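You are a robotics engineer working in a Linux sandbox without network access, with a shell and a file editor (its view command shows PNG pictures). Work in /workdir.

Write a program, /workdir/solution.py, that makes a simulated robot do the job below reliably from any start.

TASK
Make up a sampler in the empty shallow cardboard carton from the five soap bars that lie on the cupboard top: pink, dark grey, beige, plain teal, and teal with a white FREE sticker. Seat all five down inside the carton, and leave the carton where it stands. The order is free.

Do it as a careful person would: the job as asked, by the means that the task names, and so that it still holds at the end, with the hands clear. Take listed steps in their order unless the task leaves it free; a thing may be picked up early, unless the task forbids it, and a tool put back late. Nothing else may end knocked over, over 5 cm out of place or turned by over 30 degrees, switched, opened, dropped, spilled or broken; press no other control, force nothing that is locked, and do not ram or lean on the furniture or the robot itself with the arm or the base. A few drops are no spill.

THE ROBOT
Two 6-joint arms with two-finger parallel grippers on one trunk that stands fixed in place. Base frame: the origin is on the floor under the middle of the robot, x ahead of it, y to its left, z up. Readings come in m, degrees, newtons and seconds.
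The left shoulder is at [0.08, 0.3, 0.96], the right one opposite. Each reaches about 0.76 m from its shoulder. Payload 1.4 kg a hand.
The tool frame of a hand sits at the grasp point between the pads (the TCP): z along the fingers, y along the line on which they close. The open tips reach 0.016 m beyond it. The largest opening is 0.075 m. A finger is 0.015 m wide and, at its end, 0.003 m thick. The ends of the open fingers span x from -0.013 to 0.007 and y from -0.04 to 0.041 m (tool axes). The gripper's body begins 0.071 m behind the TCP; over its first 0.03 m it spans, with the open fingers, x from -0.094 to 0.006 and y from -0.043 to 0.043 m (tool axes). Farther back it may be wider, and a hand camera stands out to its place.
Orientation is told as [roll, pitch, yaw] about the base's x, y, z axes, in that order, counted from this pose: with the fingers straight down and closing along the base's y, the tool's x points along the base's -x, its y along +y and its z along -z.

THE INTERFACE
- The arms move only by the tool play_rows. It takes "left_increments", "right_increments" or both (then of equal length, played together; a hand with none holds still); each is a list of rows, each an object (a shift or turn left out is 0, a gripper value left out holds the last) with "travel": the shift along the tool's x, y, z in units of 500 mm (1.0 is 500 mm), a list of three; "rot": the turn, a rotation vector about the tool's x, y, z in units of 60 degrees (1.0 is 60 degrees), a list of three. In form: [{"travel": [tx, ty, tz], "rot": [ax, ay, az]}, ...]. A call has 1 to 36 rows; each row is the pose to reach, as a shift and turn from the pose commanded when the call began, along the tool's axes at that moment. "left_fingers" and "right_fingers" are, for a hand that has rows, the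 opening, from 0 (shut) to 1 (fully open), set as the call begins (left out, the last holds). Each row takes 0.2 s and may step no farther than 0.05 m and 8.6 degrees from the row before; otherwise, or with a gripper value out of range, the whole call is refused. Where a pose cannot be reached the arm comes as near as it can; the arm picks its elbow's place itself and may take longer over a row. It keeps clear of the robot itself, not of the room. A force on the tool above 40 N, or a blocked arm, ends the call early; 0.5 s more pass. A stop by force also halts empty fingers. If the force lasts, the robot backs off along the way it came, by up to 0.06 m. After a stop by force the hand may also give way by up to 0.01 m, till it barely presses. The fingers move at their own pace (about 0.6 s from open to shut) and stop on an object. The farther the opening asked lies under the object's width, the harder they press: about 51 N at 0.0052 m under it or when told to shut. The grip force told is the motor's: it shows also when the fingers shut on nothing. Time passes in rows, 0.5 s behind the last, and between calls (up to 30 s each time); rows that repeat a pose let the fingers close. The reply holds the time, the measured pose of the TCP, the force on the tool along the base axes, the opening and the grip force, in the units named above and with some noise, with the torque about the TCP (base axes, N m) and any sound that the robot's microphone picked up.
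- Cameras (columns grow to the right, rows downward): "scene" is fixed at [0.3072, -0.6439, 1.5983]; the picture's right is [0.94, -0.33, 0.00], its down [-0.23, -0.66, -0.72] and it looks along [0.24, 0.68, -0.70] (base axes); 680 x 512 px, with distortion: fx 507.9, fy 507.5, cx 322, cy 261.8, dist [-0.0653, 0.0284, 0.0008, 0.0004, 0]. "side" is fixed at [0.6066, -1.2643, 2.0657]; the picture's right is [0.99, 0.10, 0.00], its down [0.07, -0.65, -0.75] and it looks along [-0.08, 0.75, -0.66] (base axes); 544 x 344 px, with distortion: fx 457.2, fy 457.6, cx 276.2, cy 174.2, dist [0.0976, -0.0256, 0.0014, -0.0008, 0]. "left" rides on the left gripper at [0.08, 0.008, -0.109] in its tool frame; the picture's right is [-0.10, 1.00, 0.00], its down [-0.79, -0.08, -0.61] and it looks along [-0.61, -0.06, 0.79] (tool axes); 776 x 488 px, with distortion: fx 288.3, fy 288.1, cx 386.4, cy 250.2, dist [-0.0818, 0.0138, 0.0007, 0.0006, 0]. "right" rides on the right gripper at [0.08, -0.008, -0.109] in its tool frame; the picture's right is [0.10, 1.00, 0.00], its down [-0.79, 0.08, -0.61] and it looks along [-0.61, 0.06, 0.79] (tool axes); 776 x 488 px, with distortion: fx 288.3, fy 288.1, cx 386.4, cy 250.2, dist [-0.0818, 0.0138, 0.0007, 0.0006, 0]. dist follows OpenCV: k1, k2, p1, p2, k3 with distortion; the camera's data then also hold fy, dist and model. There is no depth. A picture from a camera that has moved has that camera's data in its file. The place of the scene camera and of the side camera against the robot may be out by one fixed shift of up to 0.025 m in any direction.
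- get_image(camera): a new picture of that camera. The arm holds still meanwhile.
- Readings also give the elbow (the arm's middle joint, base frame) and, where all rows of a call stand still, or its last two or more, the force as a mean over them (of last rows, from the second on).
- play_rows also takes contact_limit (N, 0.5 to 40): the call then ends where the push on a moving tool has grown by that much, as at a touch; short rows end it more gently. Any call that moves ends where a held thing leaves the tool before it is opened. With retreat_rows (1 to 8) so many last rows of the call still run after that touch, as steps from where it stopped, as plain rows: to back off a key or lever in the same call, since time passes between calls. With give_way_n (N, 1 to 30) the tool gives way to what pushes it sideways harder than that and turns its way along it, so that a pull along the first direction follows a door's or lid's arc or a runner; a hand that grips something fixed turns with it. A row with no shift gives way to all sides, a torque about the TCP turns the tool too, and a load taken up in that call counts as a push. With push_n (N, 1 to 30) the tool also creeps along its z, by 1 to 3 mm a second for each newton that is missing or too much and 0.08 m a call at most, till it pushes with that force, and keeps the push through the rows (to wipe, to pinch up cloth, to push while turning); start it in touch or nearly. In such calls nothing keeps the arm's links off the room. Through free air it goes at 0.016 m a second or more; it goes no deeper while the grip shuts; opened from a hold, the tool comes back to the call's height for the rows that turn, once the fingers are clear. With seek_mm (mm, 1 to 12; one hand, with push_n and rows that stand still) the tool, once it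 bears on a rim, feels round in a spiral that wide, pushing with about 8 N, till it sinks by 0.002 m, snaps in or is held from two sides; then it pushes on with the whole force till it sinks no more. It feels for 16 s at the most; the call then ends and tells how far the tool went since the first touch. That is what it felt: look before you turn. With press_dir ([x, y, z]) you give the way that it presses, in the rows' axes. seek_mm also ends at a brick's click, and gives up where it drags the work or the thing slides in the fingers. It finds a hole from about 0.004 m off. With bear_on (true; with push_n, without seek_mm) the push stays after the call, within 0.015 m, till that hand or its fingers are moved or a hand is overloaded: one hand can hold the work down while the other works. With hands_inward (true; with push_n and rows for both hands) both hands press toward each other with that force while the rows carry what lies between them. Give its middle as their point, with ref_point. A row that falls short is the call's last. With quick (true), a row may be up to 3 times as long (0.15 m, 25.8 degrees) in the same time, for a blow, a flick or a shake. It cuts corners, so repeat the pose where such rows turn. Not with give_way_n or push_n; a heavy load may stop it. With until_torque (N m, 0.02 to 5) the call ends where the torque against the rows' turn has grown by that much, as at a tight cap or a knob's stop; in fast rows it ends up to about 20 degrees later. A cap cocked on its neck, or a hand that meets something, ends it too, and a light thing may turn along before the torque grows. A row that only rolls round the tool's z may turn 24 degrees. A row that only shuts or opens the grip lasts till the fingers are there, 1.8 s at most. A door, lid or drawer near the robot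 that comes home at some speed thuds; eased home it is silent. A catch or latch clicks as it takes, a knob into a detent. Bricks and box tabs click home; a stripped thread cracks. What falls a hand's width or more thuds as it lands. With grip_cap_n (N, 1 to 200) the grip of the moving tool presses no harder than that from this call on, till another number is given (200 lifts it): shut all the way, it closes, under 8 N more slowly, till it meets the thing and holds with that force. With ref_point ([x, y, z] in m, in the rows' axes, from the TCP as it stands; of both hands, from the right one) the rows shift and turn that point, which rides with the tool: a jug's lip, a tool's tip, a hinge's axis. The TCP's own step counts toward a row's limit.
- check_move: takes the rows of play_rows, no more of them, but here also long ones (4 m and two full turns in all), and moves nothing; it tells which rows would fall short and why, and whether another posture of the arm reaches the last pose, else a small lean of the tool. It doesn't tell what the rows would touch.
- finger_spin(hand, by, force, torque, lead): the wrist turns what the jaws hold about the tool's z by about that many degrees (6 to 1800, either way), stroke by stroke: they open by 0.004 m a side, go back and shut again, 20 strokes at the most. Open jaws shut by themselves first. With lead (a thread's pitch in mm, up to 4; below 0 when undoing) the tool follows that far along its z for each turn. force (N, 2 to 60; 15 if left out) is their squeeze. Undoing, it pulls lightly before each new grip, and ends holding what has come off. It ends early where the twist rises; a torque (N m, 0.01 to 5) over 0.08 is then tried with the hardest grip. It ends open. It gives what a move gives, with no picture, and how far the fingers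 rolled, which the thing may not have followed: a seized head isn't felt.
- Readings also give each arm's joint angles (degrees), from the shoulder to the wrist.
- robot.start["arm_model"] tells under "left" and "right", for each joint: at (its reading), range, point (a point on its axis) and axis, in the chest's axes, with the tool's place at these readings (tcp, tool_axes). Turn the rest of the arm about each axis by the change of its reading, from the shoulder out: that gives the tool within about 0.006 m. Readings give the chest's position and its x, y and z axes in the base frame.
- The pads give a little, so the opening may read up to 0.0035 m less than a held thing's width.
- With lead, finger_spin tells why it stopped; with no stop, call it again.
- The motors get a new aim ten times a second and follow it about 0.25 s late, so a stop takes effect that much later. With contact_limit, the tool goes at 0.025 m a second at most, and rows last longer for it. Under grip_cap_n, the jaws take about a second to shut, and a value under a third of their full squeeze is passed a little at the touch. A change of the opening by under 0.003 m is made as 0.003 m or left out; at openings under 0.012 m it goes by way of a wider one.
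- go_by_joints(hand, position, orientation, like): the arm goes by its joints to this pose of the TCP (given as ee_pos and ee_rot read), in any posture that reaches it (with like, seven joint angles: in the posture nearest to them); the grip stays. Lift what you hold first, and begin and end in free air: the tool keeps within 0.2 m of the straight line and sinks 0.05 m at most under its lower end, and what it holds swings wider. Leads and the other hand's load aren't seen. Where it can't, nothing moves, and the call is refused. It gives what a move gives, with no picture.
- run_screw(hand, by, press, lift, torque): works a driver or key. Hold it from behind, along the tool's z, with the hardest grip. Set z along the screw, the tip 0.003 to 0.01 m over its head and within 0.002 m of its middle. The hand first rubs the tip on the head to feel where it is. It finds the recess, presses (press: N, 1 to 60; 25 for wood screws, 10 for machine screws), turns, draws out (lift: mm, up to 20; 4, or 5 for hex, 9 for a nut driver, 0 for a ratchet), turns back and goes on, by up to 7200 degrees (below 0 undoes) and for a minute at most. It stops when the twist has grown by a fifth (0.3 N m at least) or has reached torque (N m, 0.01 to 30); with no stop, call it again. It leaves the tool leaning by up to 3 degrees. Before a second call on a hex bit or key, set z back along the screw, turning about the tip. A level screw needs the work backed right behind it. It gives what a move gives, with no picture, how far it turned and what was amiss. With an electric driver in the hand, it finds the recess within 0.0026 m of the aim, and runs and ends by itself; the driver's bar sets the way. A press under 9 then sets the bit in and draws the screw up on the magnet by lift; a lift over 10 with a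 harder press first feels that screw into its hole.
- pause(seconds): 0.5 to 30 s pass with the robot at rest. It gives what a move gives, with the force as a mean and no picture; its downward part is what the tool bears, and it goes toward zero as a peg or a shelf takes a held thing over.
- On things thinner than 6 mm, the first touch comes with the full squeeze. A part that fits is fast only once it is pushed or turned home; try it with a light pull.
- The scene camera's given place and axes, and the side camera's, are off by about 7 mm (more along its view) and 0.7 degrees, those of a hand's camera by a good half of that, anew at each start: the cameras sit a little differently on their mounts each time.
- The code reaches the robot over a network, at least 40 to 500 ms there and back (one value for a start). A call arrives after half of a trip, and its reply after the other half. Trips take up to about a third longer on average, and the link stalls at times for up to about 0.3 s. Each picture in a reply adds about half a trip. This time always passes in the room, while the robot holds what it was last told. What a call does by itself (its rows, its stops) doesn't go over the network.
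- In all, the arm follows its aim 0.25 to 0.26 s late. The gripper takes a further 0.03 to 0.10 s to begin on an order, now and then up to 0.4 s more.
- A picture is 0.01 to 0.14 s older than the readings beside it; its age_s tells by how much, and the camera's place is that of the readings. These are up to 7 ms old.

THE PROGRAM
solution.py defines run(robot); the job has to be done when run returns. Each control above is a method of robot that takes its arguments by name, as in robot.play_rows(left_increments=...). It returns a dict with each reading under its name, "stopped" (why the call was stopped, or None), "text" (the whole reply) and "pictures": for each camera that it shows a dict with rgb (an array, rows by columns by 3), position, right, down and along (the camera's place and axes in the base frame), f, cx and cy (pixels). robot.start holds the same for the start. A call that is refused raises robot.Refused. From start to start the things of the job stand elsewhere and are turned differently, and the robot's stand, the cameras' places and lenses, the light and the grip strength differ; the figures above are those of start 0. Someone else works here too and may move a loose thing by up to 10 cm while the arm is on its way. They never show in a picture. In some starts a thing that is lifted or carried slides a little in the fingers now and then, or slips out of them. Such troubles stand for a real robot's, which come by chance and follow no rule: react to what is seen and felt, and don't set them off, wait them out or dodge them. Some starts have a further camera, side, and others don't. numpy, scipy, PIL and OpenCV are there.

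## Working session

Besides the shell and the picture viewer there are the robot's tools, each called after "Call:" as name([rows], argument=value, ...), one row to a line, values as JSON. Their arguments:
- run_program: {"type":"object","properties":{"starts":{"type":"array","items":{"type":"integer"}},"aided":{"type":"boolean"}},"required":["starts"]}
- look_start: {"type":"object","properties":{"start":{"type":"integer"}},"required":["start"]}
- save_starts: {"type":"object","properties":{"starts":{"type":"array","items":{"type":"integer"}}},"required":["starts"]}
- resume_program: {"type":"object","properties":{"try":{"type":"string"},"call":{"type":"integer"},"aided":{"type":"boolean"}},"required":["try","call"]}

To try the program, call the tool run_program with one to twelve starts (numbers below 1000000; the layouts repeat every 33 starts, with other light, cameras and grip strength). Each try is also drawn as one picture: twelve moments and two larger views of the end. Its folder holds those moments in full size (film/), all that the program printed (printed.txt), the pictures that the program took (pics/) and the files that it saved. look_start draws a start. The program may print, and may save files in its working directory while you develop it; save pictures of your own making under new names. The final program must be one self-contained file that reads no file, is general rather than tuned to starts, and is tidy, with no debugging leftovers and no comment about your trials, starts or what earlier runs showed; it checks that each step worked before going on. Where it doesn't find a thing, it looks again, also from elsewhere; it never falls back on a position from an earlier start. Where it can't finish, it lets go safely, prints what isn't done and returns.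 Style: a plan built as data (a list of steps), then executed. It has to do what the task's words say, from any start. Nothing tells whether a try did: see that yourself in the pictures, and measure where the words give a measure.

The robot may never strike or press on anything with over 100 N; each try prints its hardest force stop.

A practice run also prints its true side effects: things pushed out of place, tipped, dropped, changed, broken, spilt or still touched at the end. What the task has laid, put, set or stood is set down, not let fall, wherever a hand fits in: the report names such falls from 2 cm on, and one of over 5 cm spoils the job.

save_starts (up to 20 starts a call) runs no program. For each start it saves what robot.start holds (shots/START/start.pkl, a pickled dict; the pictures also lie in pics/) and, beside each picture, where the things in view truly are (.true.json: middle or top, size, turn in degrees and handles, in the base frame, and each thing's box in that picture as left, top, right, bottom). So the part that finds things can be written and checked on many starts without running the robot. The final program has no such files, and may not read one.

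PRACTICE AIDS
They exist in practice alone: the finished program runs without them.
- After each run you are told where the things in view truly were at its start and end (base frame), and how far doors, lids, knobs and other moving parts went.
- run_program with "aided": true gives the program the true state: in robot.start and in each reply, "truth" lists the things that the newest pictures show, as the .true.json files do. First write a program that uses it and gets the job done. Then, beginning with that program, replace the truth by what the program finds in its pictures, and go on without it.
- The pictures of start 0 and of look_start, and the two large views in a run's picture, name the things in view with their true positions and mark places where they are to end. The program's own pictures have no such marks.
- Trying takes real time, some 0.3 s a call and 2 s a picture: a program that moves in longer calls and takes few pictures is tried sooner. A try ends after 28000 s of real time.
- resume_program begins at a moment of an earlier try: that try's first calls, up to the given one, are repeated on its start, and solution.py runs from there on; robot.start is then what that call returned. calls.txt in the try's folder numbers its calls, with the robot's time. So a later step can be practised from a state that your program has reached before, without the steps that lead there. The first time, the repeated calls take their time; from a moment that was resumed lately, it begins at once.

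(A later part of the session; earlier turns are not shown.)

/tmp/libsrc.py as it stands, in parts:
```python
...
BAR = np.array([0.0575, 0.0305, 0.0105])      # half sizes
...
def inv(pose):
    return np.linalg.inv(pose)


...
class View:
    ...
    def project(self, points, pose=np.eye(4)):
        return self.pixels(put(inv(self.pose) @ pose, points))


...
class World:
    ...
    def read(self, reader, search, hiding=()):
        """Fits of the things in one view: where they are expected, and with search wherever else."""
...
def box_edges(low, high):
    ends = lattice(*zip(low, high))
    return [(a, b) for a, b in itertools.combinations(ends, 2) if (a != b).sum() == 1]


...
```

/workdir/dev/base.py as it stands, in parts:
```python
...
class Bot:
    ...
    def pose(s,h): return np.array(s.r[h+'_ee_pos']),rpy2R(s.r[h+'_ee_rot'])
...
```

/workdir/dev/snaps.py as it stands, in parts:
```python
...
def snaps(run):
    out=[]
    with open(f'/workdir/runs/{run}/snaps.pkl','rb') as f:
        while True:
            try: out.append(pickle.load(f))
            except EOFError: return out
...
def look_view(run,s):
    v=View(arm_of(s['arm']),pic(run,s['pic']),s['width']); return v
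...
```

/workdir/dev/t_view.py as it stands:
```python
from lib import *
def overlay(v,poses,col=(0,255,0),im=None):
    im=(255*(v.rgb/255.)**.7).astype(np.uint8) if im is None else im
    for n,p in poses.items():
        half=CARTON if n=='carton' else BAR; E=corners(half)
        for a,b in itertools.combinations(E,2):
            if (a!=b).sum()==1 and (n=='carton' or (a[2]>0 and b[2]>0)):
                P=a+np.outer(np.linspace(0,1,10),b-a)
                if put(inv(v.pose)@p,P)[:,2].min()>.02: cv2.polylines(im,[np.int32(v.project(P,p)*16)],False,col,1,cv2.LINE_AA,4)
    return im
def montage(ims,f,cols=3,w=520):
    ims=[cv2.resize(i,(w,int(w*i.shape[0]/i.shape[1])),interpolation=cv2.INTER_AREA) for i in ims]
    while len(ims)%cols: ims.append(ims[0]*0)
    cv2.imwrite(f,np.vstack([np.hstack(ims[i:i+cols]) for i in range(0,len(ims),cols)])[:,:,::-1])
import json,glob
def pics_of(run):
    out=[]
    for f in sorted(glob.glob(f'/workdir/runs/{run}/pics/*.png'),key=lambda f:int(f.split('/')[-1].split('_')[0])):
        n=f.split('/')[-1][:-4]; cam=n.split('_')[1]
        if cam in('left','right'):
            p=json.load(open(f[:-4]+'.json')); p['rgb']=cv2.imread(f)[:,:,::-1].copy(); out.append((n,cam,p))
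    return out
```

```bash
cd /workdir; cat src/30_world.py
```

```text
# ------------------------------------------------------------------------------------- world

WOBBLE = np.repeat([0.003, 0.0008], 3)        # what the arm model leaves unexplained in one view
SURE = 0.92                                   # quality from which one fit is believed by itself
DOUBT = np.repeat([0.2, 0.03], 3)             # how wrong the first guess of a pose may be
# Where to seek a thing that has not been seen since it was moved.
JOLTS = rigid(np.outer([0, 0.18, -0.18, 0, 0, 0.36, -0.36], UP), np.outer([0, 0, 0, 0.01, -0.01, 0, 0], (0, 1, 0)))

# Planes in which a fallen bar's label may lie, about the place where it fell, and the grid laid in them.
FALLS = [rigid(heading * UP) @ rigid((tilt, 0, 0)) @ rigid(shift=offset * UP)
         for tilt, sides, layers in zip(np.radians([0, 25, 50, 85]), (1, 8, 10, 12), (2, 3, 5, 5))
         for heading in np.arange(sides) * 2 * np.pi / sides
         for offset in (np.arange(layers) - layers / 2 + 0.5) * 0.035]
FALL_GRID = lattice(*[np.arange(-50, 51) * CELL] * 2).reshape(101, 101, 2)


class Stay:
    """A thing for as long as it lies in one place."""

    def __init__(self, name, pose, sighted=False):
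        self.name, self.pose, self.first, self.sighted = name, pose, pose, sighted


class Sighting:
    """A fit as a whitened measurement of a pose in the camera's frame."""

    def __init__(self, stay, seen, fit):
        values, vectors = np.linalg.eigh(fit.hessian)
        values = np.sqrt(np.maximum(values, 1e-6))
        self.stay, self.seen, self.unseen = stay, seen, inv(seen)
        self.root, self.rest = (vectors * values).T, vectors.T @ fit.gradient / values

    def misfit(self, pose):
        return self.root @ unscrew(self.unseen @ pose) + self.rest

    def surprise(self, view):
        """By how many standard deviations this differs from what was known before."""
        pose = inv(view.pose) @ self.stay.pose
        slack = self.root @ np.c_[adjoint(inv(pose)) * 1.5 * WOBBLE, np.diag(np.repeat([0.015, 0.001], 3))]
        misfit = self.misfit(pose)
        return np.sqrt(misfit @ np.linalg.solve(np.eye(6) + slack @ slack.T, misfit))


class World:
    """What is known of the things and of the arms' errors, fitted to all views together."""

    def __init__(self, arms):
        self.arms, self.views, self.stays, self.grippers = arms, [], {}, {}
        self.ground, self.clutter = np.zeros((0, 1, 2), np.float32), {}
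        self.faces = dict.fromkeys(NAMES, FRONT)    # which face of each bar is up
        self.astray = {}                            # bars that may have tumbled, and about where

    def poses(self):
        return {name: stay.pose for name, stay in self.stays.items()}

    def flattened(self):
        """The poses of all things, with those that lie nearly flat laid exactly so."""
        rests = {name: self.resting(stay)[0] for name, stay in self.stays.items()}
        return self.clutter | {name: rests[name] if pose[2, 2] > 0.995 and gap(pose, rests[name]) < 0.006 else pose
                               for name, pose in self.poses().items()}

    def note_ground(self):
        """Widen the part of the top that is known to bear things."""
        feet = [put(pose, corners(half_of(name)))[:, None, :2]
                for name, pose in self.poses().items() if name == "carton" or abs(pose[2, 3] - TOP - BAR[2]) < 0.004]
        self.ground = cv2.convexHull(np.float32(np.concatenate([self.ground, *feet])))

    def solids(self, but=()):
        return [box for name, stay in self.stays.items() if name not in but for box in solids_of(name, stay.pose)]

    def resting(self, stay):
        """The nearest pose in which the thing would lie flat on something, and how surely it does."""
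        x, y, z = stay.pose[:3, 3]
        levels, spread = [TOP + half_of(stay.name)[2]], 1.0
        if stay.name != "carton" and "carton" in self.stays and in_carton(self.stays["carton"].pose, stay.pose):
            levels, spread = FLOOR + BAR[2] * np.array([1, 3, 5]), 4.0
        if stay.name in self.astray and not lies_flat(stay.first):
            spread = 200.0
        level = min(levels, key=lambda height: abs(height - z))
        return flat(x, y, level, yaw_of(stay.pose)), np.array([0.006, 0.006, 1, 1, 1, 0.0004]) * spread

    def solve(self, tolerances=(4, 4, 4)):
        """Robust least squares over the arms' errors, each view's wobble and each thing's pose."""
        stays = list({id(s.stay): s.stay for view in self.views for s in view.sightings}.values())
        sizes = [(arm, 18) for arm in self.arms] + [(item, 6) for item in self.views + stays]
        ends = np.cumsum([size for _, size in sizes])
        place = {item: np.arange(end - size, end) for (item, size), end in zip(sizes, ends)}
        for tolerance in tolerances:
            hessian, gradient = np.eye(ends[-1]), np.zeros(ends[-1])

            def add(index, change, misfit, scale=np.inf):
                weighted = change.T / (1 + misfit @ misfit / scale**2)
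                hessian[np.ix_(index, index)] += weighted @ change
                gradient[index] += weighted @ misfit

            for arm in self.arms:
                pivot = rigid(shift=arm.foot)
                errors = np.r_[unscrew(inv(pivot) @ arm.base @ pivot), arm.zeros, unscrew(arm.seat)]
                add(place[arm], np.diag(1 / arm.SPREAD), errors / arm.SPREAD)
                if arm in self.grippers:
                    own, mount = self.grippers[arm], arm.mount @ arm.seat
                    add(place[arm][12:], -own.root @ adjoint(mount), own.misfit(inv(mount)))
            for view in self.views:
                arm = view.arm
                add(place[view], np.diag(1 / WOBBLE), unscrew(view.wobble) / WOBBLE)
                frames = [adjoint(arm.base @ frame) for frame in arm.frames(view.joints + arm.zeros)[:6]]
                moves = np.column_stack([frames[0], *[f[:, :3] @ axis for f, axis in zip(frames, arm.AXES)],
                                         adjoint(view.pose), adjoint(view.pose)])
                for sighting in view.sightings:
                    pose = sighting.stay.pose
                    add(np.r_[place[arm], place[view], place[sighting.stay]],
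                        sighting.root @ np.c_[-adjoint(inv(pose)) @ moves, np.eye(6)],
                        sighting.misfit(inv(view.pose) @ pose), tolerance)
            for stay in stays:
                rest, spread = self.resting(stay)
                add(place[stay], np.diag(1 / spread), unscrew(inv(rest) @ stay.pose) / spread, tolerance)
                add(place[stay], np.diag(1 / DOUBT), unscrew(inv(stay.first) @ stay.pose) / DOUBT)
            step = -np.linalg.solve(hessian, gradient)
            for arm in self.arms:
                base, zeros, seat = step[place[arm]].reshape(3, 6)
                pivot = rigid(shift=arm.foot)
                arm.base = arm.base @ pivot @ screw(base) @ inv(pivot)
                arm.zeros, arm.seat = arm.zeros + zeros, arm.seat @ screw(seat)
            for view in self.views:
                view.wobble = view.wobble @ screw(step[place[view]])
                view.locate()
            for stay in stays:
                stay.pose = stay.pose @ screw(step[place[stay]])

    def read(self, reader, search, hiding=()):
        """Fits of the things in one view: where they are expected, and with search wherever else."""
        def hides(fit, pose):
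            return fit.name != "carton" and (overlap(pose, fit.pose) or sight_gap(reader.view, pose, fit.pose) < 0.012)

        fits = []
        for name, stay in self.stays.items():
            fit = reader.fit_carton if name == "carton" else functools.partial(reader.fit_bar, self.faces[name])
            solids = [*self.solids([name]), *hiding]
            tries = (fit(stay.pose @ jolt, solids) for jolt in JOLTS[:1 if stay.sighted else None])
            fits += itertools.islice(filter(None, tries), 1)
        for _, seed in reader.label_seeds(FRONT, rigid(shift=(TOP + 0.022) * UP)) if search else ():
            if not any(fit.quality > SURE and hides(fit, seed) for fit in fits):
                fits += filter(None, [reader.fit_bar(FRONT, seed, self.solids(but=NAMES))])
        return [fit for fit in fits if fit.name == "carton"
                or not any(other.quality > fit.quality and hides(other, fit.pose) for other in fits)]

    def packed(self):
        """The bars in the carton, in its frame."""
        carton = self.poses().get("carton")
        return {name: inv(carton) @ pose for name, pose in self.poses().items()
                if name != "carton" and carton is not None and in_carton(carton, pose)}

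    def begin(self, name, fit):
        """A new stay of a thing, where a fit shows it."""
        self.stays[name], self.faces[name] = Stay(name, fit.pose, sighted=True), fit.face
        return self.stays[name]

    def observe(self, reader, search=False, hiding=()):
        """Take in one more view and tell what it shows; a thing that has moved begins a new stay."""
        view, carton, packed = reader.view, self.stays["carton"], self.packed()
        expected, strays = {}, {}
        for fit in self.read(reader, search, hiding):
            there = [name for name, stay in self.stays.items()
                     if alike(name, stay.pose, fit, 0.014 if stay.sighted or fit.name not in name else 0.07)]
            if there:
                expected[there[0]] = fit
            elif fit.name == "carton" or fit.quality > SURE and fit.name in NAMES:
                if fit.name not in packed or in_carton(carton.pose, fit.pose):
                    strays[fit.name] = fit
        fits = {**strays, **expected}
        for name, fit in fits.items():
            sighting = Sighting(self.stays.get(name), inv(view.pose) @ fit.pose, fit)
            known = sighting.stay and sighting.stay.sighted
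            if not known or sighting.surprise(view) > (5 if fit.quality > 0.85 else 8):
                sighting.stay = self.begin(name, fit)
            view.sightings.append(sighting)
        self.views.append(view)
        self.solve()
        if self.stays["carton"] is not carton:
            self.stays.update({name: Stay(name, self.stays["carton"].pose @ pose)
                               for name, pose in packed.items() if name not in fits})
        return set(fits)

    def seen_from(self, view):
        """The things as the view's arm has to take them just there, its unexplained error included."""
        error = view.arm.camera(view.joints) @ inv(view.pose)
        return {name: error @ pose for name, pose in self.flattened().items()}

    def regroup(self, seen, before):
        """Make things of pairs (view, fit): one of those that agree, named by most of them."""
        def agree(view, fit, best):
            ranged_amiss = fit.name == best.name and sight_gap(view, fit.pose, best.pose) < 0.028
            return alike(best.name, best.pose, fit, 0.1 if ranged_amiss else 0.035)

        groups, self.stays = [], {}
        for view, fit in sorted(seen, key=lambda pair: -pair[1].quality):
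            group = next((group for group in groups if agree(view, fit, group[0][1])), None)
            groups.append([(view, fit)]) if group is None else group.append((view, fit))
        for group in sorted(groups, key=lambda g: -sum(fit.quality**12 for _, fit in g)):
            best = group[0][1]
            votes = {name: sum((fit.name == name) + 0.1 * (fit.name.split()[-1] in name) for _, fit in group)
                     + 3 * (name in before and alike(name, before[name], best, 0.014))
                     for name in (*NAMES, "carton") if name not in self.stays}
            name = max(votes, key=votes.get, default=None)
            clash = any(overlap(best.pose, pose) and abs(best.pose[2, 3] - pose[2, 3]) < 0.014
                        for other, pose in self.poses().items() if "carton" not in (name, other))
            if votes.get(name) and not clash and (len(group) > 1 or best.quality > SURE and votes[name] >= 1):
                self.begin(name, best)
                for view, fit in group:
                    view.sightings.append(Sighting(self.stays[name], inv(view.pose) @ fit.pose, fit))

    def lose(self, name, hand):
        """Note that a bar may have tumbled: from where it lay, or else from the hand at this pose."""
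        self.astray[name] = np.r_[self.poses().get(name, hand)[:2, 3], TOP + 0.037]

    def hunt(self, views, name):
        """Seek a fallen bar, whichever face it shows and however it leans; gives the fit that most views bear out."""
        def possible(pose, view):
            taken = [s.stay.pose for s in view.sightings if s.stay.name != "carton"]
            return (TOP + 0.003 < pose[2, 3] < RIM + 0.03 and all(sight_gap(view, pose, bar) > 0.02 for bar in taken)
                    and all(gap(pose, other) > 0.017 for known, other in self.poses().items() if known != "carton"))

        def support(fit):
            others = filter(None, (reader.fit_bar(fit.face, fit.pose, solids) for reader in readers))
            return sum(other.quality**8 for other in others if not differ(other.pose, fit.pose, 0.012, 12))

        point, solids, fits = self.astray[name], self.solids(), []
        readers = map(Reader, sorted(views, key=lambda view: np.linalg.norm(view.pose[:3, 3] - point)))
        readers = [reader for reader in readers if reader.visible(point[None, None], []).all()][:12]
        for reader, face in itertools.product(readers, (FRONT, BACK)):
            seeds = [seed for plane in FALLS for seed in reader.label_seeds(face, shifted(plane, point), FALL_GRID)]
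            seeds = [pose for _, pose in sorted(seeds, key=lambda seed: -seed[0]) if possible(pose, reader.view)]
            fits += [fit for fit in (reader.fit_bar(face, seed, solids) for seed in seeds[:8])
                     if fit and fit.name in name and possible(fit.pose, reader.view)]
        ranked = [(support(fit), fit) for fit in sorted(fits, key=lambda fit: -fit.quality)[:30]]
        total, best = max(ranked, key=lambda pair: pair[0], default=(0, None))
        return best if total > 0.6 else None

    def survey(self, views):
        """Take in views of a still scene afresh, going over them again as the arms become better known."""
        before, packed = self.poses(), self.packed()
        self.views += [view for view in views if view not in self.views]
        for arm in self.arms:
            fit = arm not in self.grippers and fit_gripper([view for view in views if view.arm is arm])
            if fit:
                self.grippers[arm] = Sighting(None, fit.pose, fit)
                arm.seat = inv(fit.pose @ arm.mount)
        for turn in range(3):
            for view in views:
                view.sightings = []
                view.locate()
            self.regroup([(view, fit) for view in views for fit in self.read(Reader(view), turn < 2)], before)
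            self.solve((1000, 300, 100, 30, 10, 4, 4))
            if turn < 2 and "carton" not in self.stays:
                pose = find_carton(np.mean([Reader(view).carton_votes() for view in views], axis=0))
                if pose is not None:
                    self.stays["carton"] = Stay("carton", aligned(pose, before.get("carton", pose)))
            for name in self.astray:
                fit = turn == 1 and name not in self.stays and self.hunt(views, name)
                if fit:
                    before[name] = self.begin(name, fit).pose
        self.astray = {name: point for name, point in self.astray.items()
                       if name not in self.stays or not lies_flat(self.stays[name].first)}
        if "carton" in self.stays:
            for name, pose in packed.items():
                self.stays.setdefault(name, Stay(name, self.stays["carton"].pose @ pose))
            self.note_ground()
            self.clutter = {Clutter(views, self.poses(), self.ground): rigid(shift=(TOP + CARTON[2]) * UP)}


def alike(name, pose, fit, within):
    """Whether a fit may be of the thing that lies at this pose."""
    distance, angle = apart(pose, fit.pose)
    return (name == "carton") == (fit.name == "carton") and distance < within and angle < 0.5


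def sight_gap(view, pose, other):
    """How far the nearer of two poses lies off the line of sight to the other."""
    rays = np.array([pose[:3, 3], other[:3, 3]]) - view.pose[:3, 3]
    return np.linalg.norm(np.cross(*rays)) / np.linalg.norm(rays, axis=1).max()


def overlap(pose, other):
    """Whether of two bars lying so one would hide the other's label."""
    return np.linalg.norm(pose[:2, 3] - other[:2, 3]) < 0.04


def in_carton(carton, pose):
    return (abs((inv(carton) @ pose)[..., :2, 3]) < CARTON[:2]).all(-1)
```

```bash
cd /workdir; cat runs/0[234]*/log.txt | grep -oE "up w 0.0[2-9][0-9]+" | awk '$3<0.0655{print int($3*2000)/2}' | sort -n | uniq -c; grep -l -E "up w 0.06[2-5]" runs/0[234]*/log.txt | tr '\n' ' '; awk '/STEP #145/{f=1} /STEP #192/{exit} f' runs/040_start1054/log.txt | cut -c1-220; grep -E "done" runs/040_start1054/log.txt | head -5; grep SURVEY runs/040_start1054/log.txt | cut -c1-300; grep -n "FINGER" src/20_vision.py | head; grep -A4 "^FINGER =" src/20_vision.py
```

```text
      1 59.5
    154 60
    423 60.5
      2 63
runs/040_start1023/log.txt STEP #145 t=659 s:pla:L([12,48],[-29,3])>T(125,-153,34)
  look #147 c1.6 t1.7 b2.3 wob 2.7
  look #151 t2.0 wob 2.5
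  down #158 cost 1.8 lean 59 slack 0.13 -1,-1,11 1,0,-4 -1,0,-3 1,1,3 0,-1,-4 -1,0,-5 0,0,3 F [10.9 -2.1 -1.6]
  up w 0.0000 -2,-1,-8 0,1,1 -2,1,0 | stroke 1,-1,0 2,1,5 1,0,4
  look #167 c1.5 d1.2 t+ b1.2 wob 1.2
  TROUBLE #167 Outdated the plain teal bar did not slide w 0.0751
PLAN #169 14s s:pla:L([17,31],[-29,1])>T(122,-145,36)
STEP #169 t=715 s:pla:L([17,31],[-29,1])>T(122,-145,36)
  look #171 c1.6 t0.8 d1.3 b0.9 wob 0.9
  look #175 c2.7 t1.1 wob 1.5
  down #181 cost 2.0 lean 59 slack 0.09 -1,-1,3 0,0,-7 0,0,6 1,-1,5 -1,1,-6 1,-1,-1 F [ 3.5  0.  -0.1]
  up w 0.0000 -2,0,-12 0,0,3 0,-1,-4 0,1,-4 -1,0,7 | stroke 2,3,0 1,2,5 -1,-1,4
  look #192 c1.4 d0.9 t+ b0.8 wob 1.3
  done True (123,-148,-19|38) carton (557,-44,890|88)
PLAN #192 21s c:pla:L(51,50)>1(-47,-7,90)
  done False (86,-10,-15|-90) carton (568,-44,890|90)
  done False (6,20,-16|-89) carton (568,-44,890|90)
  done False (-77,1,-15|-90) carton (556,-44,890|88)
  done True (56,-8,7|90) carton (556,-43,890|88)
  done True (123,-148,-19|38) carton (557,-44,890|88)
SURVEY #28 142s ctpb ctpb ctpb ct ctpb ctpsb ctpsd csd csd ctd ctsd ctpsb c(567,-45,890|90) t(725,78,870|113) p(530,157,871|-5) s(532,-251,871|0) b(522,262,871|-157) d(589,-366,871|12)
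16:FINGER = np.array([[0.016, -0.003, 0.003], [0.012, -0.011, 0.003], [-0.016, -0.030, 0.0075],
18:FINGER_EDGE = 0.007                           # greatest tool x of a finger
122:    one = np.array([[(x, width / 2 + y, z) for x in (back, FINGER_EDGE) for y in (0, thick)]
123:                    for z, back, thick in FINGER])
FINGER = np.array([[0.016, -0.003, 0.003], [0.012, -0.011, 0.003], [-0.016, -0.030, 0.0075],
                   [-0.044, -0.050, 0.019], [-0.055, -0.090, 0.0235], [-0.071, -0.094, 0.0235]])
FINGER_EDGE = 0.007                           # greatest tool x of a finger

# The wrapper's print (bar frame, mm): white shapes, the brand's letters, the sticker.
```

```bash
cd /workdir; awk '/STEP #145/{exit} 1' runs/040_start1054/log.txt | cut -c1-200 | sed -n '14,52p'
```

```text
  done False (86,-10,-15|-90) carton (568,-44,890|90)
PLAN #56 20s c:pin:L(46,0)>0(6,-7,90) c:dar:R(26,18)>0(-76,-7,90) c:bei:L(46,0)>1(34,0,60) s:pla:L([12,48],[-29,3])>T(120,-146,32)
STEP #56 t=364 c:pin:L(46,0)>0(6,-7,90)
  look #59 c1.3 t1.1 b0.8 p1.3 wob 1.2
  look #63 c1.2 p0.9 b1.0 wob 1.2
  down #66 cost 0.0 lean 46 slack 1.00 0,-1,1 0,1,0 0,1,0 F [ 0.9 -0.8  1.5]
  up w 0.0605 -4,2,-9 0,0,3 
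  look #71 c4.4 wob 1.5 held None
  look #75 c2.7 wob 1.9 held None
  down #81 cost 0.0 lean 46 slack 0.27 3,-4,12 -5,6,-18 -3,0,-3 3,-1,1 1,-1,1 0,1,2 F [-3.   3.1 -1. ]
  release aim (6,-7,-17|90) believed (7,-7,-14|-90)
  up w 0.0672 1,0,2 0,1,-1 
  look #86 c4.8 s5.5 p+ wob 2.0
  done False (6,20,-16|-89) carton (568,-44,890|90)
PLAN #86 17s c:dar:R(26,18)>0(-76,-0,90) c:bei:L(46,0)>1(34,0,60) s:pla:L([12,48],[-29,3])>T(120,-146,33)
STEP #86 t=474 c:dar:R(26,18)>0(-76,-0,90)
  look #91 c4.7 p1.8 d2.4 wob 2.9
  look #95 c5.3 d1.4 wob 1.6
  down #98 cost 0.2 lean 26 slack 0.58 -1,0,-3 1,0,1 0,0,0 F [ 4.2 -0.4  0.9]
  up w 0.0605 -4,1,-8 -1,0,-2 0,0,1 
  look #104 c1.0 s+ wob 0.8 held [ 0.3  0.4 -0. ] [ 0.2  0.  -0.4]
  look #107 c0.4 s0.7 p+ wob 0.7 held [-0.1 -0.   0. ] [-0.  0.  0.]
  down #112 cost 0.3 lean 28 slack 0.51 0,0,-1 1,1,2 1,1,3 0,-2,-1 -1,1,-1 F [-6.2 -3.2 -1.9]
  release aim (-76,-0,-17|90) believed (-75,1,-12|-90 tilt7)
  up w 0.0675 5,1,-1 -1,0,6 
  look #117 c0.9 s0.9 p1.1 d+ wob 1.1
  done False (-77,1,-15|-90) carton (556,-44,890|88)
PLAN #117 20s c:bei:L(37,0)>1(56,-7,90) s:pla:L([12,48],[-29,3])>T(125,-153,34)
STEP #117 t=582 c:bei:L(37,0)>1(56,-7,90)
  look #120 c1.0 t0.8 b0.8 wob 0.8
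  look #124 c1.7 t1.5 b1.5 wob 2.5
  down #127 cost 0.0 lean 37 slack 1.06 1,1,1 0,-1,-1 0,1,0 F [-0.8 -0.7  1.8]
  up w 0.0605 -5,-1,-8 0,1,-1 
  look #132 c2.1 p1.8 d1.2 wob 1.5 held None
  look #136 c2.3 d1.1 wob 1.4 held None
  down #140 cost 0.0 lean 37 slack 0.28 0,0,2 1,0,1 0,0,-2 0,-1,0 F [-2.9  3.4 -1.4]
  release aim (57,-7,4|90) believed (56,-7,6|90)
  up w 0.0664 5,-1,5 0,-1,2 
  look #145 c1.9 p0.9 b+ d0.5 wob 1.1
```

```bash
cd /workdir; sed -n '/^class Reader/,/^class Clutter/p' src/20_vision.py; cat > dev/t57.py <<'EOF'
import glob,re,collections,numpy as np
C=collections.defaultdict(lambda:[0,0]); E=collections.defaultdict(list); big=[]
for f in sorted(glob.glob('/workdir/runs/0[34]*/log.txt')):
    for blk in open(f).read().split('STEP ')[1:]:
        m=re.match(r'#(\d+) t=\d+ c:(\w+):(\w)\((\d+),(\d+)\)',blk)
        if not m or 'release aim' not in blk or '  done' not in blk: continue
        held=re.findall(r'held (None|\[.*)',blk); ok=any(h!='None' for h in held); k=(int(m[4]),int(m[5])); C[k][0]+=ok; C[k][1]+=1; C[m[2]][0]+=ok; C[m[2]][1]+=1
        b=re.search(r'believed \((-?\d+),(-?\d+)',blk); d=re.search(r'done \w+ \((-?\d+),(-?\d+)',blk); e=np.hypot(int(b[1])-int(d[1]),int(b[2])-int(d[2])); E[ok].append(e)
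        sl=[np.abs(np.array(h.split(']')[1].strip(' [').split(),float)).max() for h in held if h!='None']
        if e>9 or sl and max(sl)>8: big.append((f.split('/')[-2],m[1],m[2],k,ok,round(e),sl))
for k,v in sorted(C.items(),key=str): print(k,v)
for k,v in E.items(): print(k,len(v),np.percentile(v,[50,90,97,100]))
for b in big: print(b)
EOF
python3 dev/t57.py
```

```text
class Reader:
    """Finds bars and the carton in one view."""

    def __init__(self, view):
        self.view = view
        colour = np.float32(view.rgb)
        self.white, self.soft = colour.min(2) - 0.4 * colour.max(2), blur(colour, 0.7)
        self.tint = -np.diff(np.log(blur(colour, 1.0) + 10), axis=2)
        rows, columns = self.white.shape
        fingers = view.pixels(put(inv(view.arm.mount @ view.arm.seat), finger_points(view.width)))
        hand = np.zeros((rows, columns), np.uint8)
        body = np.vstack([fingers[:, -1].reshape(-1, 2), [(columns / 3, rows), (columns / 1.5, rows)]])
        for part in (*fingers, body):
            cv2.fillConvexPoly(hand, cv2.convexHull(np.int32(part.reshape(-1, 2))), 1)
        self.tint -= np.median(self.tint[hand > 0], axis=0)           # the gripper is neutral grey
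        self.free = np.float32(cv2.dilate(hand, np.ones((11, 11), np.uint8)) == 0)

    def visible(self, points, solids):
        """Which points (base frame) are in the picture and behind neither hand nor solids."""
        return (sample(self.free, self.view.project(points)) > 0.99) & in_sight(self.view.pose[:3, 3], points, solids)

    def laid_out(self, image, plane, grid=PLAN, steepness=0.35):
        """The image at the points of a grid in a plane, and where that is worth anything."""
        points, eye = np.dstack([grid, np.zeros(grid.shape[:2])]), (inv(plane) @ self.view.pose)[:3, 3]
        uv, steep = self.view.project(points, plane), eye[2] > steepness * np.linalg.norm(points - eye, axis=2)
        return sample(image, uv), steep & (sample(self.free, uv) > 0.99)

    def label_seeds(self, face, plane, grid=PLAN):
        """Where the picture looks like a label in this plane: scores and poses of the bar, best first."""
        plan, valid = self.laid_out(self.white, plane, grid)
        weight = np.float32(valid)
        plan = (blur(plan * weight, 0.8) / (blur(weight, 0.8) + 1e-3)
                - blur(plan * weight, 4) / (blur(weight, 4) + 1e-3)) * weight
        left, top, width, height = cv2.boundingRect(np.uint8(valid))
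        if min(width, height) < 20:
            return []
        plan, grid = (whole[top:top + height, left:left + width] for whole in (plan, grid))
        yaws, scores = zip(*[(yaw, cv2.filter2D(plan, -1, pattern) / np.sqrt(cv2.filter2D(plan**2 + 4, -1, window)))
                             for yaw, pattern, window in label_patterns(face)])
        best, which = np.max(scores, 0), np.argmax(scores, 0)
        peaks = map(tuple, np.argwhere((best == cv2.dilate(best, np.ones((9, 9)))) & (best > 0.42)))
        return [(best[at], plane @ flat(*grid[at], -LABEL_Z, yaws[which[at]]))
                for at in sorted(peaks, key=lambda at: -best[at])[:10]]

    def fit_bar(self, face, pose, solids):
        fit = descend(lambda at, scale: self.match_label(face, at, scale / 1000, solids), pose,
                      (5, 5, 4, 3, 3, 2, 2, 1, 1, 0.5, 0.5, 0.5))
        return fit if fit and fit.quality > (0.8 if face == FRONT else 0.75) else None

    def fit_held(self, face, grip):
        """The tool in the frame of the bar that it holds, given what it was; None if that does not show."""
        tool = self.view.pose @ inv(self.view.arm.mount @ self.view.arm.seat)
        for slide in SLIDES:
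            fit = self.fit_bar(face, tool @ inv(grip) @ slide, [])
            if fit:
                prior, off = np.diag(HOLD_SPREAD**-2), unscrew(grip @ inv(tool) @ fit.pose)
                step = np.linalg.solve(fit.hessian / 4 + prior, fit.gradient / 4 + prior @ off)
                return inv(fit.pose @ screw(-step)) @ tool
        return None

    def match_label(self, face, pose, smooth, solids):
        """Compare the picture with the print of a bar at this pose."""
        eye = (inv(pose) @ self.view.pose)[:3, 3]
        cross = self.view.project(np.array([[0, 0, LABEL_Z], [1e-3, 0, LABEL_Z], [0, 1e-3, LABEL_Z]]), pose)
        footprint = 1e-3 * np.linalg.norm(np.linalg.pinv(cross[1:] - cross[0]), axis=0)
        if eye[2] < LABEL_Z + 0.01 or not 1e-4 < footprint.max() < 0.005:
            return None
        step = np.clip(max(footprint.min(), smooth / 2), 0.0006, 0.002)
        xs, ys = (np.arange(-int(h / step), int(h / step) + 1) * step for h in LABEL_HALF)
        points = lattice(xs, ys, [LABEL_Z]).reshape(len(xs), len(ys), 3)
        seen = self.visible(put(pose, points), solids)
        if seen.mean() < 0.4:
            return None
        uv, layers = self.view.project(points, pose), label_at(face, points[..., :2], footprint)
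        white, printed = sample(self.white, uv), seen & (layers[..., 0] > 0.6)
        if printed.any():
            glare = np.float32(white > 1.2 * np.percentile(white[printed], 40) + 5)
            seen &= blur(glare, 0.003 / step) < 0.08 + 30 * smooth**1.2
        if seen.mean() < 0.35:
            return None
        weight = np.float32(seen)[..., None]
        stack = np.dstack([white, layers, weight]) * weight
        fine, coarse = (blur(stack, s / step) for s in (smooth, smooth + 0.009))
        stack = fine[..., :5] / (fine[..., 5:] + 1e-3) - coarse[..., :5] / (coarse[..., 5:] + 1e-3)
        shown, basis, trust = stack[seen][:, 0], stack[seen][:, 1:], 1.0
        for _ in range(3):
            solver = np.linalg.solve((basis.T * trust) @ basis + np.eye(4) * 0.05, basis.T * trust)
            gains = solver @ shown
            misfit = shown - basis @ gains
            noise = max(1.48 * np.median(abs(misfit)), 0.04 * abs(gains[0]), 0.4)
            trust = 1 / (1 + (misfit / (2.4 * noise)) ** 2)
        if gains[0] < 3:
            return None
        slope = np.dstack(np.gradient(stack @ np.r_[1, gains] / 2, step))[seen]
        rays = points[seen] - eye
        slope = np.c_[slope, -(slope * rays[:, :2]).sum(1) / rays[:, 2]]
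        change = np.c_[np.cross(points[seen], slope), slope]
        change -= basis @ (solver @ change)
        weighted = change.T * trust * step**2 / (16 * np.prod(np.hypot(footprint, smooth)) + 2e-5) / noise**2
        quality = min(np.corrcoef(shown, basis @ gains)[0, 1], 0.72 + 0.33 * seen.mean())
        return Fit(pose, weighted @ change, weighted @ misfit, quality,
                   self.name_bar(face, sample(self.tint, uv)[seen], layers[seen], gains), face)

    @staticmethod
    def name_bar(face, tint, layers, gains):
        """Which bar this is; just "teal" where the sticker's place is hidden."""
        body = np.median(tint[abs(layers).sum(1) < 0.3], axis=0) if (abs(layers).sum(1) < 0.3).any() else 0
        name = min(TINTS, key=lambda n: min(np.linalg.norm(body - np.multiply(TINTS[n], k)) for k in (0.5, 1)))
        if name == "teal" and face == FRONT and (abs(layers[:, 2]) > 0.2).mean() > 0.03:
            return "stickered teal" if gains[2] > 0.35 * gains[0] else "plain teal"
        return name

    def carton_votes(self):
        """Top view: above zero under cardboard, below zero on anything else, zero if unseen."""
        red, yellow = np.moveaxis(self.tint, 2, 0)
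        card = np.where((red > 0.1) & (yellow > 0), np.clip((yellow - 0.19) / 0.12, 0, 1) - 0.4, -0.1)
        low, high = (self.laid_out(card, rigid(shift=z * UP), steepness=0.25) for z in (TOP, RIM))
        return np.minimum(low[0], high[0]) * (low[1] & high[1])

    def fit_carton(self, pose, solids):
        def measure(at, reach):
            eye = (inv(at) @ self.view.pose)[:3, 3]
            ends = corners(CARTON)
            outline = [(a, b) for a, b in itertools.combinations(ends, 2)
                       if (a != b).sum() == 1 and ((np.sign(a) * eye > CARTON) & (a == b)).sum() == 1]
            points, tangents = along_edges(outline, 0.005)
            seen = self.visible(put(at, points)[None], solids)[0]
            return match_edges(self.view, self.soft, at, points[seen], tangents[seen], reach,
                               self.tint[..., 1], self.free) if seen.sum() > 25 else None

        fits = (descend(measure, pose, (6, 5, 4, 3, 3, 3), (0.01, 0.004)),
                descend(measure, pose, (14, 12, 8, 8, 5, 4, 3, 3, 3)))
        near, far = (fit.quality if fit and fit.quality > 0.65 else 0 for fit in fits)
        return fits[int(far > near + 0.15)]._replace(name="carton") if near or far else None


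def edge_frames(view, pose, points, tangents):
    """Pixels of edge points, their normals in the picture, and how the pixels move with the points."""
    uv = view.project(points, pose)
    moves = np.stack([(view.project(points + axis * 1e-4, pose) - uv) / 1e-4 for axis in np.eye(3)], -1)
    normals = np.einsum("nij,nj->ni", moves, tangents)[:, ::-1] * (1, -1)
    return uv, normals / (np.linalg.norm(normals, axis=1, keepdims=True) + 1e-9), moves


def match_edges(view, image, pose, points, tangents, reach, inner=None, free=None):
    """Compare model edges with the nearest strong edges; inner is an image that is higher inside."""
    uv, normals, moves = edge_frames(view, pose, points, tangents)
    normals *= np.sign(np.einsum("ni,nij,nj->n", normals, moves, points))[:, None]
    steps = np.arange(-reach - 3, reach + 3.1, 0.5)
    lines = uv[:, None] + steps[:, None] * normals[:, None]
    profile, steps = sample(image, lines), steps[6:-6]
    strength = np.linalg.norm(profile[:, 5:-7] - profile[:, 7:-5], axis=2)
    drop, usable = np.ones_like(strength), np.ones(len(uv), bool)
    if inner is not None:
        drop, usable = sample(inner, lines), sample(free, lines).min(1) > 0.99
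        drop = np.clip(drop[:, :-12] - drop[:, 12:], 0, 0.3)
    rows = np.arange(len(uv))
    peak = np.clip((strength * drop * np.exp(-0.5 * (steps / reach) ** 2)).argmax(1), 1, len(steps) - 2)
    before, at, after = (strength[rows, peak + k] for k in (-1, 0, 1))
    offset = steps[peak] + 0.5 * np.clip(0.5 * (before - after) / np.minimum(before - 2 * at + after, -1e-6), -1, 1)
    found = usable & (drop[rows, peak] * np.clip(at / 8, 1, 5) > 0.12)
    if found.sum() < 20:
        return None
    slope, noise = np.einsum("ni,nij->nj", normals, moves), max(0.5, reach / 4)
    change = np.c_[np.cross(points, slope), slope]
    weighted = change.T * found * 0.4 / (noise**2 + (offset / 2) ** 2)
    return Fit(pose, weighted @ change, -weighted @ offset, (found & (abs(offset) < 1.5)).sum() / usable.sum())


def fit_gripper(views):
    """Where the open gripper sits in its camera's frame, from the mean of several views."""
    view, arm = views[0], views[0].arm
    image = blur(np.mean([v.rgb for v in views], axis=0, dtype=np.float32), 0.8)
    lines = [np.array(line) * (1, arm.side, 1) / 1000 for line in OUTLINE]
    points, tangents = along_edges([edge for line in lines for edge in zip(line, line[1:])], 0.002)
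    pose = view.pose @ inv(arm.mount)
    normals = edge_frames(view, pose, points, tangents)[1][::3]
    shifts = lattice(*[np.linspace(-0.015, 0.015, 25)] * 3)
    uv = view.project(points[::3] + shifts[:, None], pose)
    strength = np.linalg.norm(sample(image, uv + 2 * normals) - sample(image, uv - 2 * normals), axis=2)
    pose = pose @ rigid(shift=shifts[np.minimum(strength, 20).mean(1).argmax()])
    fit = descend(lambda at, reach: match_edges(view, image, at, points, tangents, reach),
                  pose, (5, 4, 3, 2, 2), (0.008, 0.004))
    return fit._replace(pose=inv(view.pose) @ fit.pose) if fit and fit.quality > 0.7 else None


def find_carton(votes):
    """The pose at which the carton's footprint gathers most votes, or None."""
    offsets = lattice(*[np.arange(-62, 63) * CELL] * 2).reshape(125, 125, 2)
    best, pose = 0.02, None
    for yaw in np.radians(np.arange(0, 180, 4)):
        window = np.float32((abs(offsets @ flat(0, 0, 0, yaw)[:2, :2]) < CARTON[:2]).all(2))
        score = cv2.filter2D(np.float32(votes), -1, window / window.sum(), borderType=cv2.BORDER_CONSTANT)
        at = np.unravel_index(score.argmax(), PLAN_SHAPE)
        if score[at] > best:
            best, pose = score[at], flat(*PLAN[at], TOP + CARTON[2], yaw)
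    return pose


class Clutter:
bei [17, 76]
dar [52, 78]
pin [23, 73]
pla [28, 67]
sti [49, 76]
(0, 0) [7, 8]
(14, 0) [5, 5]
(26, 0) [22, 24]
(26, 18) [11, 11]
(26, 35) [3, 3]
(37, 0) [63, 90]
(37, 18) [8, 10]
(37, 35) [3, 3]
(46, 0) [32, 119]
(46, 18) [11, 45]
(46, 35) [4, 47]
(51, 50) [0, 5]
True 169 [ 2.23606798  5.38516481  7.0682251  11.04536102]
False 201 [ 2.23606798  6.          7.28010989 57.69748695]
('034_start187', '190', 'pla', (46, 35), False, 58, [])
('037_start29', '28', 'sti', (46, 0), True, 11, [np.float64(9.9), np.float64(2.3)])
('040_start1052', '28', 'sti', (46, 0), True, 10, [np.float64(6.6), np.float64(1.7)])
('040_start1054', '56', 'pin', (46, 0), False, 27, [])
```

```bash
cd /workdir; ls runs/040_start1054/pics | sed -n '1,80p' | grep png | tr '\n' ' '; cat dev/snaps.py; sed -n '1,112p' src/20_vision.py
```

```text
000_left.png 000_right.png 000_scene.png 000_side.png 006_left.png 009_left.png 011_left.png 014_left.png 016_left.png 019_left.png 023_right.png 025_right.png 028_right.png 030_right.png 033_right.png 035_right.png 039_right.png 043_right.png 053_right.png 058_right.png 070_right.png 074_left.png 079_left.png 088_left.png 093_left.png 106_left.png 112_right.png 117_right.png 127_right.png 130_right.png 141_right.png 145_left.png 149_left.png 158_left.png 162_left.png 172_left.png 174_left.png 179_left.png 196_left.png 201_left.png from t_view import *
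def snaps(run):
    out=[]
    with open(f'/workdir/runs/{run}/snaps.pkl','rb') as f:
        while True:
            try: out.append(pickle.load(f))
            except EOFError: return out
def tr(S,name='soap carton'):
    last=None
    for s in S:
        if s['kind']=='truth' and s['truth']:
            for t in s['truth']:
                if t['name']==name:
                    cur=(*t['centre'],t['yaw'])
                    if cur!=last: print('#%d'%s['call'],cur,end='; ')
                    last=cur
    print()
def pic(run,k):
    fs=[f for f in sorted(glob.glob(f'/workdir/runs/{run}/pics/*.png'),key=lambda f:int(f.split('/')[-1].split('_')[0])) if not f.split('/')[-1].startswith('000')]
    f=fs[k-1]; p=json.load(open(f[:-4]+'.json')); p['rgb']=cv2.imread(f)[:,:,::-1].copy(); return p
def arm_of(d):
    a=Arm.__new__(Arm); a.__dict__.update(d); return a
def look_view(run,s):
    v=View(arm_of(s['arm']),pic(run,s['pic']),s['width']); return v
def show_looks(run,calls,cols=3,w=520,key='after'):
    S=snaps(run); ims=[]
    for c in calls:
        s=[x for x in S if x['kind']=='look' and x['call']==c][0]; v=look_view(run,s); v.pose=s['pose']
        im=overlay(v,s['after']) if key else overlay(v,{}); cv2.putText(im,str(c),(5,30),0,1,(255,255,0),2); ims.append(im)
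    montage(ims,'/workdir/view/a.png',min(cols,len(ims)),w)
if __name__=='__main__':
    if len(sys.argv)>2: show_looks(sys.argv[1],list(map(int,sys.argv[2:])))
    else: tr(snaps(sys.argv[1]))


# ------------------------------------------------------------------------------------ vision

# The open gripper's outline as its own camera sees it (left hand, tool frame, mm).
OUTLINE = (
    [(6.9, -39.2, 10.8), (6.9, -44.5, -16.1), (7.0, -60.9, -54.8), (7.1, -60.9, -62.4)],
    [(5.9, -60.8, -63.3), (-41.5, -61.3, -62.8)],
    [(5.6, -37.5, 13.6), (-1.2, -37.6, 15.8), (-9.6, -37.5, 12.4), (-48.6, -37.6, -44.0)],
    [(-0.6, -19.2, -71.1), (-1.3, 1.0, -70.8)],
    [(7.0, 2.5, -74.4), (6.9, 2.2, -67.7)],
    [(7.5, 4.6, -65.3), (7.2, 26.4, -65.1)],
    [(5.8, 37.5, 13.1), (-1.0, 37.5, 16.0), (-11.3, 37.3, 10.1), (-40.3, 37.7, -32.2)],
    [(7.0, 39.4, 10.6), (7.4, 44.3, -16.7), (6.8, 59.2, -51.0), (6.4, 59.7, -71.1)])
# One finger in slices from tip to root: tool z, least tool x, thickness.
FINGER = np.array([[0.016, -0.003, 0.003], [0.012, -0.011, 0.003], [-0.016, -0.030, 0.0075],
                   [-0.044, -0.050, 0.019], [-0.055, -0.090, 0.0235], [-0.071, -0.094, 0.0235]])
FINGER_EDGE = 0.007                           # greatest tool x of a finger

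# The wrapper's print (bar frame, mm): white shapes, the brand's letters, the sticker.
WHITE = (
    [(-28.3, 20.4), (-18.1, 20.4), (-13.5, 15.5), (-15.9, 13.8), (-18.2, 15.6), (-18.2, 5.3),
     (-27.9, 5.3), (-27.9, 15.5), (-30.0, 13.7), (-32.4, 15.5)],
    [(-5.4, 19.9), (8.0, 19.8), (8.7, 5.1), (-4.9, 5.0)],
    [(19.8, 20.0), (24.2, 20.0), (24.2, 11.3), (29.0, 9.1), (28.0, 5.8), (20.0, 8.7)],
    [(-57, -11.8), (57, -12.0), (57, -22.3), (-57, -22.3)])
BRAND = (
    [(-25, -1.9), (-27.6, -0.7), (-30.2, -2.2), (-24.8, -5.8), (-27.4, -7.3), (-30.5, -6)],
    [(-22, -0.8), (-22, -6), (-19.1, -7.4), (-16.1, -6), (-16.1, -0.8)],
    [(-12.9, -0.8), (-8.7, -1), (-6.9, -4.2), (-8.7, -7.2), (-12.9, -7.3), (-12.9, -0.8)],
    [(-4.1, -0.9), (0, -1.1), (1.9, -4.2), (0, -7.2), (-4.1, -7.4), (-4.1, -0.9)],
    [(4.9, -0.9), (4.9, -7.4), (9.9, -7.5)],
    [(15.1, -0.9), (17.9, -2.1), (17.9, -6.3), (15.1, -7.6), (12.3, -6.2), (12.3, -2.1), (15.1, -0.9)],
    [(20.7, -1), (23, -7.4), (25.5, -1.3), (28, -7.5), (30.4, -1.1)])
# On its back (left, bottom, right, top): the bar code's patch and stripes, then lines of text.
BACK_PRINT = ((-16.5, 2.3, 16.5, 25.2), (-14.3, 8.5, 14, 23), (-37.5, 15, -28, 21), (-40, 7.5, -25.5, 12),
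              (21, 17.3, 43, 21), (21, 12, 43, 15.7), (23, 6.7, 41, 10.2),
              (-39, -16.6, 39, -14), (-42, -20.4, 42, -17.8), (-34, -24.2, 34, -21.6))
FRONT, BACK = "front", "back"
LABEL_Z, LABEL_HALF = 0.010, np.array([0.045, 0.025])
# Tint of each wrapper against its white: log(red / green), log(green / blue).
TINTS = {"pink": (0.36, -0.18), "dark grey": (-0.08, -0.12), "beige": (0.08, 0.32), "teal": (-0.7, 0.03)}

# How a held bar may shift between the pads (turn, shift in its own frame), and where to seek it then.
HOLD_SPREAD = np.array([0.02, 0.1, 0.02, 0.01, 0.001, 0.004])
SLIDES = rigid([(0, turn, 0) for turn in (0, 0.2, -0.2, 0, 0, 0)],
               [(0, 0, 0)] * 3 + [(0.012, 0, 0), (-0.012, 0, 0), (0, 0, -0.01)])

CELL = 0.0025                                 # top view of the work area
PLAN_ORIGIN, PLAN_SHAPE = np.array([0.2, -0.7]), (320, 560)
PLAN = (lattice(*map(np.arange, PLAN_SHAPE)) * CELL + PLAN_ORIGIN).reshape(PLAN_SHAPE + (2,))

# What a picture says about a pose: its normal equations there, how well it matched, and with what.
Fit = namedtuple("Fit", "pose hessian gradient quality name face", defaults=(None, None))


def blur(image, across, down=None):
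    return cv2.GaussianBlur(image, (0, 0), sigmaX=across, sigmaY=down or across)


def sample(image, uv):
    uv = np.float32(uv)
    return cv2.remap(image, uv[..., 0], uv[..., 1], cv2.INTER_LINEAR)


@functools.lru_cache(maxsize=100)
def label_image(face, blur_x, blur_y):
    """Layers of the print at 0.5 mm a pixel: white shapes, lettering, sticker, the sort's own word."""
    def layer(shapes=(), strokes=()):
        image = np.zeros((257, 481), np.uint8)
        shapes, strokes = ([np.int32((np.array(p) + (60, 32)) * 64) for p in group] for group in (shapes, strokes))
        cv2.fillPoly(image, shapes, 1, shift=4)
        cv2.polylines(image, strokes, False, 1, 6, shift=4)
        return np.float32(image[::2, ::2])

    def box(left, bottom, right, top):
        return layer([[(left, bottom), (right, bottom), (right, top), (left, top)]])

    if face == BACK:
        patch, stripes, word, weight, *lines = (box(*part) for part in BACK_PRINT)
        layers = [patch - 0.8 * stripes, sum(lines), patch, word + 0.5 * weight]
    else:
        white = layer(WHITE)
        small_print = (0.7 * box(-43.6, -20.1, -31.2, -13.7) + 0.3 * box(-5.4, -18.6, 23.7, -15.6)
                       + 0.5 * box(29.4, -18.8, 43.7, -15.0))
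        sticker = np.maximum(white, box(-0.4, 2.7, 36.0, 18.5)) - white - 0.9 * box(7, 5.2, 28.5, 16)
        layers = [white - small_print, layer(strokes=BRAND), sticker, box(-31.2, -20.2, -12.1, -13.8)]
    return blur(np.dstack(layers), blur_x, blur_y)


def label_at(face, xy, blur_xy):
    image = label_image(face, *np.maximum(np.round(blur_xy / 0.00025), 1) / 2)
    return sample(image, (xy + (0.060, 0.032)) / 0.0005)


@functools.lru_cache(maxsize=None)
def label_patterns(face):
    """For every tenth degree: the yaw, the white print as a top view shows it, and the label's extent."""
    offsets, patterns = lattice(*[np.arange(-20, 21) * CELL] * 2).reshape(41, 41, 2), []
    for yaw in np.radians(np.arange(0, 360, 10)):
        xy = offsets @ flat(0, 0, 0, yaw)[:2, :2]
        window = np.float32((abs(xy) < LABEL_HALF - 0.002).all(2))
        pattern = (label_at(face, xy, np.full(2, 0.0025)) - label_at(face, xy, np.full(2, 0.01)))[..., 0] * window
        patterns.append((yaw, pattern / np.linalg.norm(pattern), window))
    return patterns


def in_sight(eye, points, solids):
    """Which points no solid hides from the eye."""
    clear = np.ones(points.shape[:-1], bool)
    for pose, half in solids:
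        origin = put(inv(pose), eye[None])[0]
```

```bash
cd /workdir/dev; python3 snaps.py 040_start1054; python3 - <<'EOF'
from snaps import *
run='040_start1054'; S=snaps(run); ims=[]
for c in (63,71,75,86,132,136):
    s=[x for x in S if x['kind']=='look' and x['call']==c][0]; v=look_view(run,s); v.pose=s['pose']; im=v.rgb.copy()
    if s['grip'] is not None:
        tool=v.pose@inv(v.arm.mount@v.arm.seat); b=tool@inv(s['grip'])
        for a,e in box_edges(-BAR,BAR):
            uv=v.project(np.linspace(a,e,12),b); cv2.polylines(im,[np.int32(uv)],False,(255,255,0),1)
    cv2.putText(im,str(c),(5,30),0,1,(255,255,0),2); ims.append(im)
montage(ims,'/workdir/view/a.png',2,776)
EOF
```

```text
#5 (0.565, -0.044, 0.891, 90.0); #86 (0.554, -0.044, 0.891, 88.0); 
```

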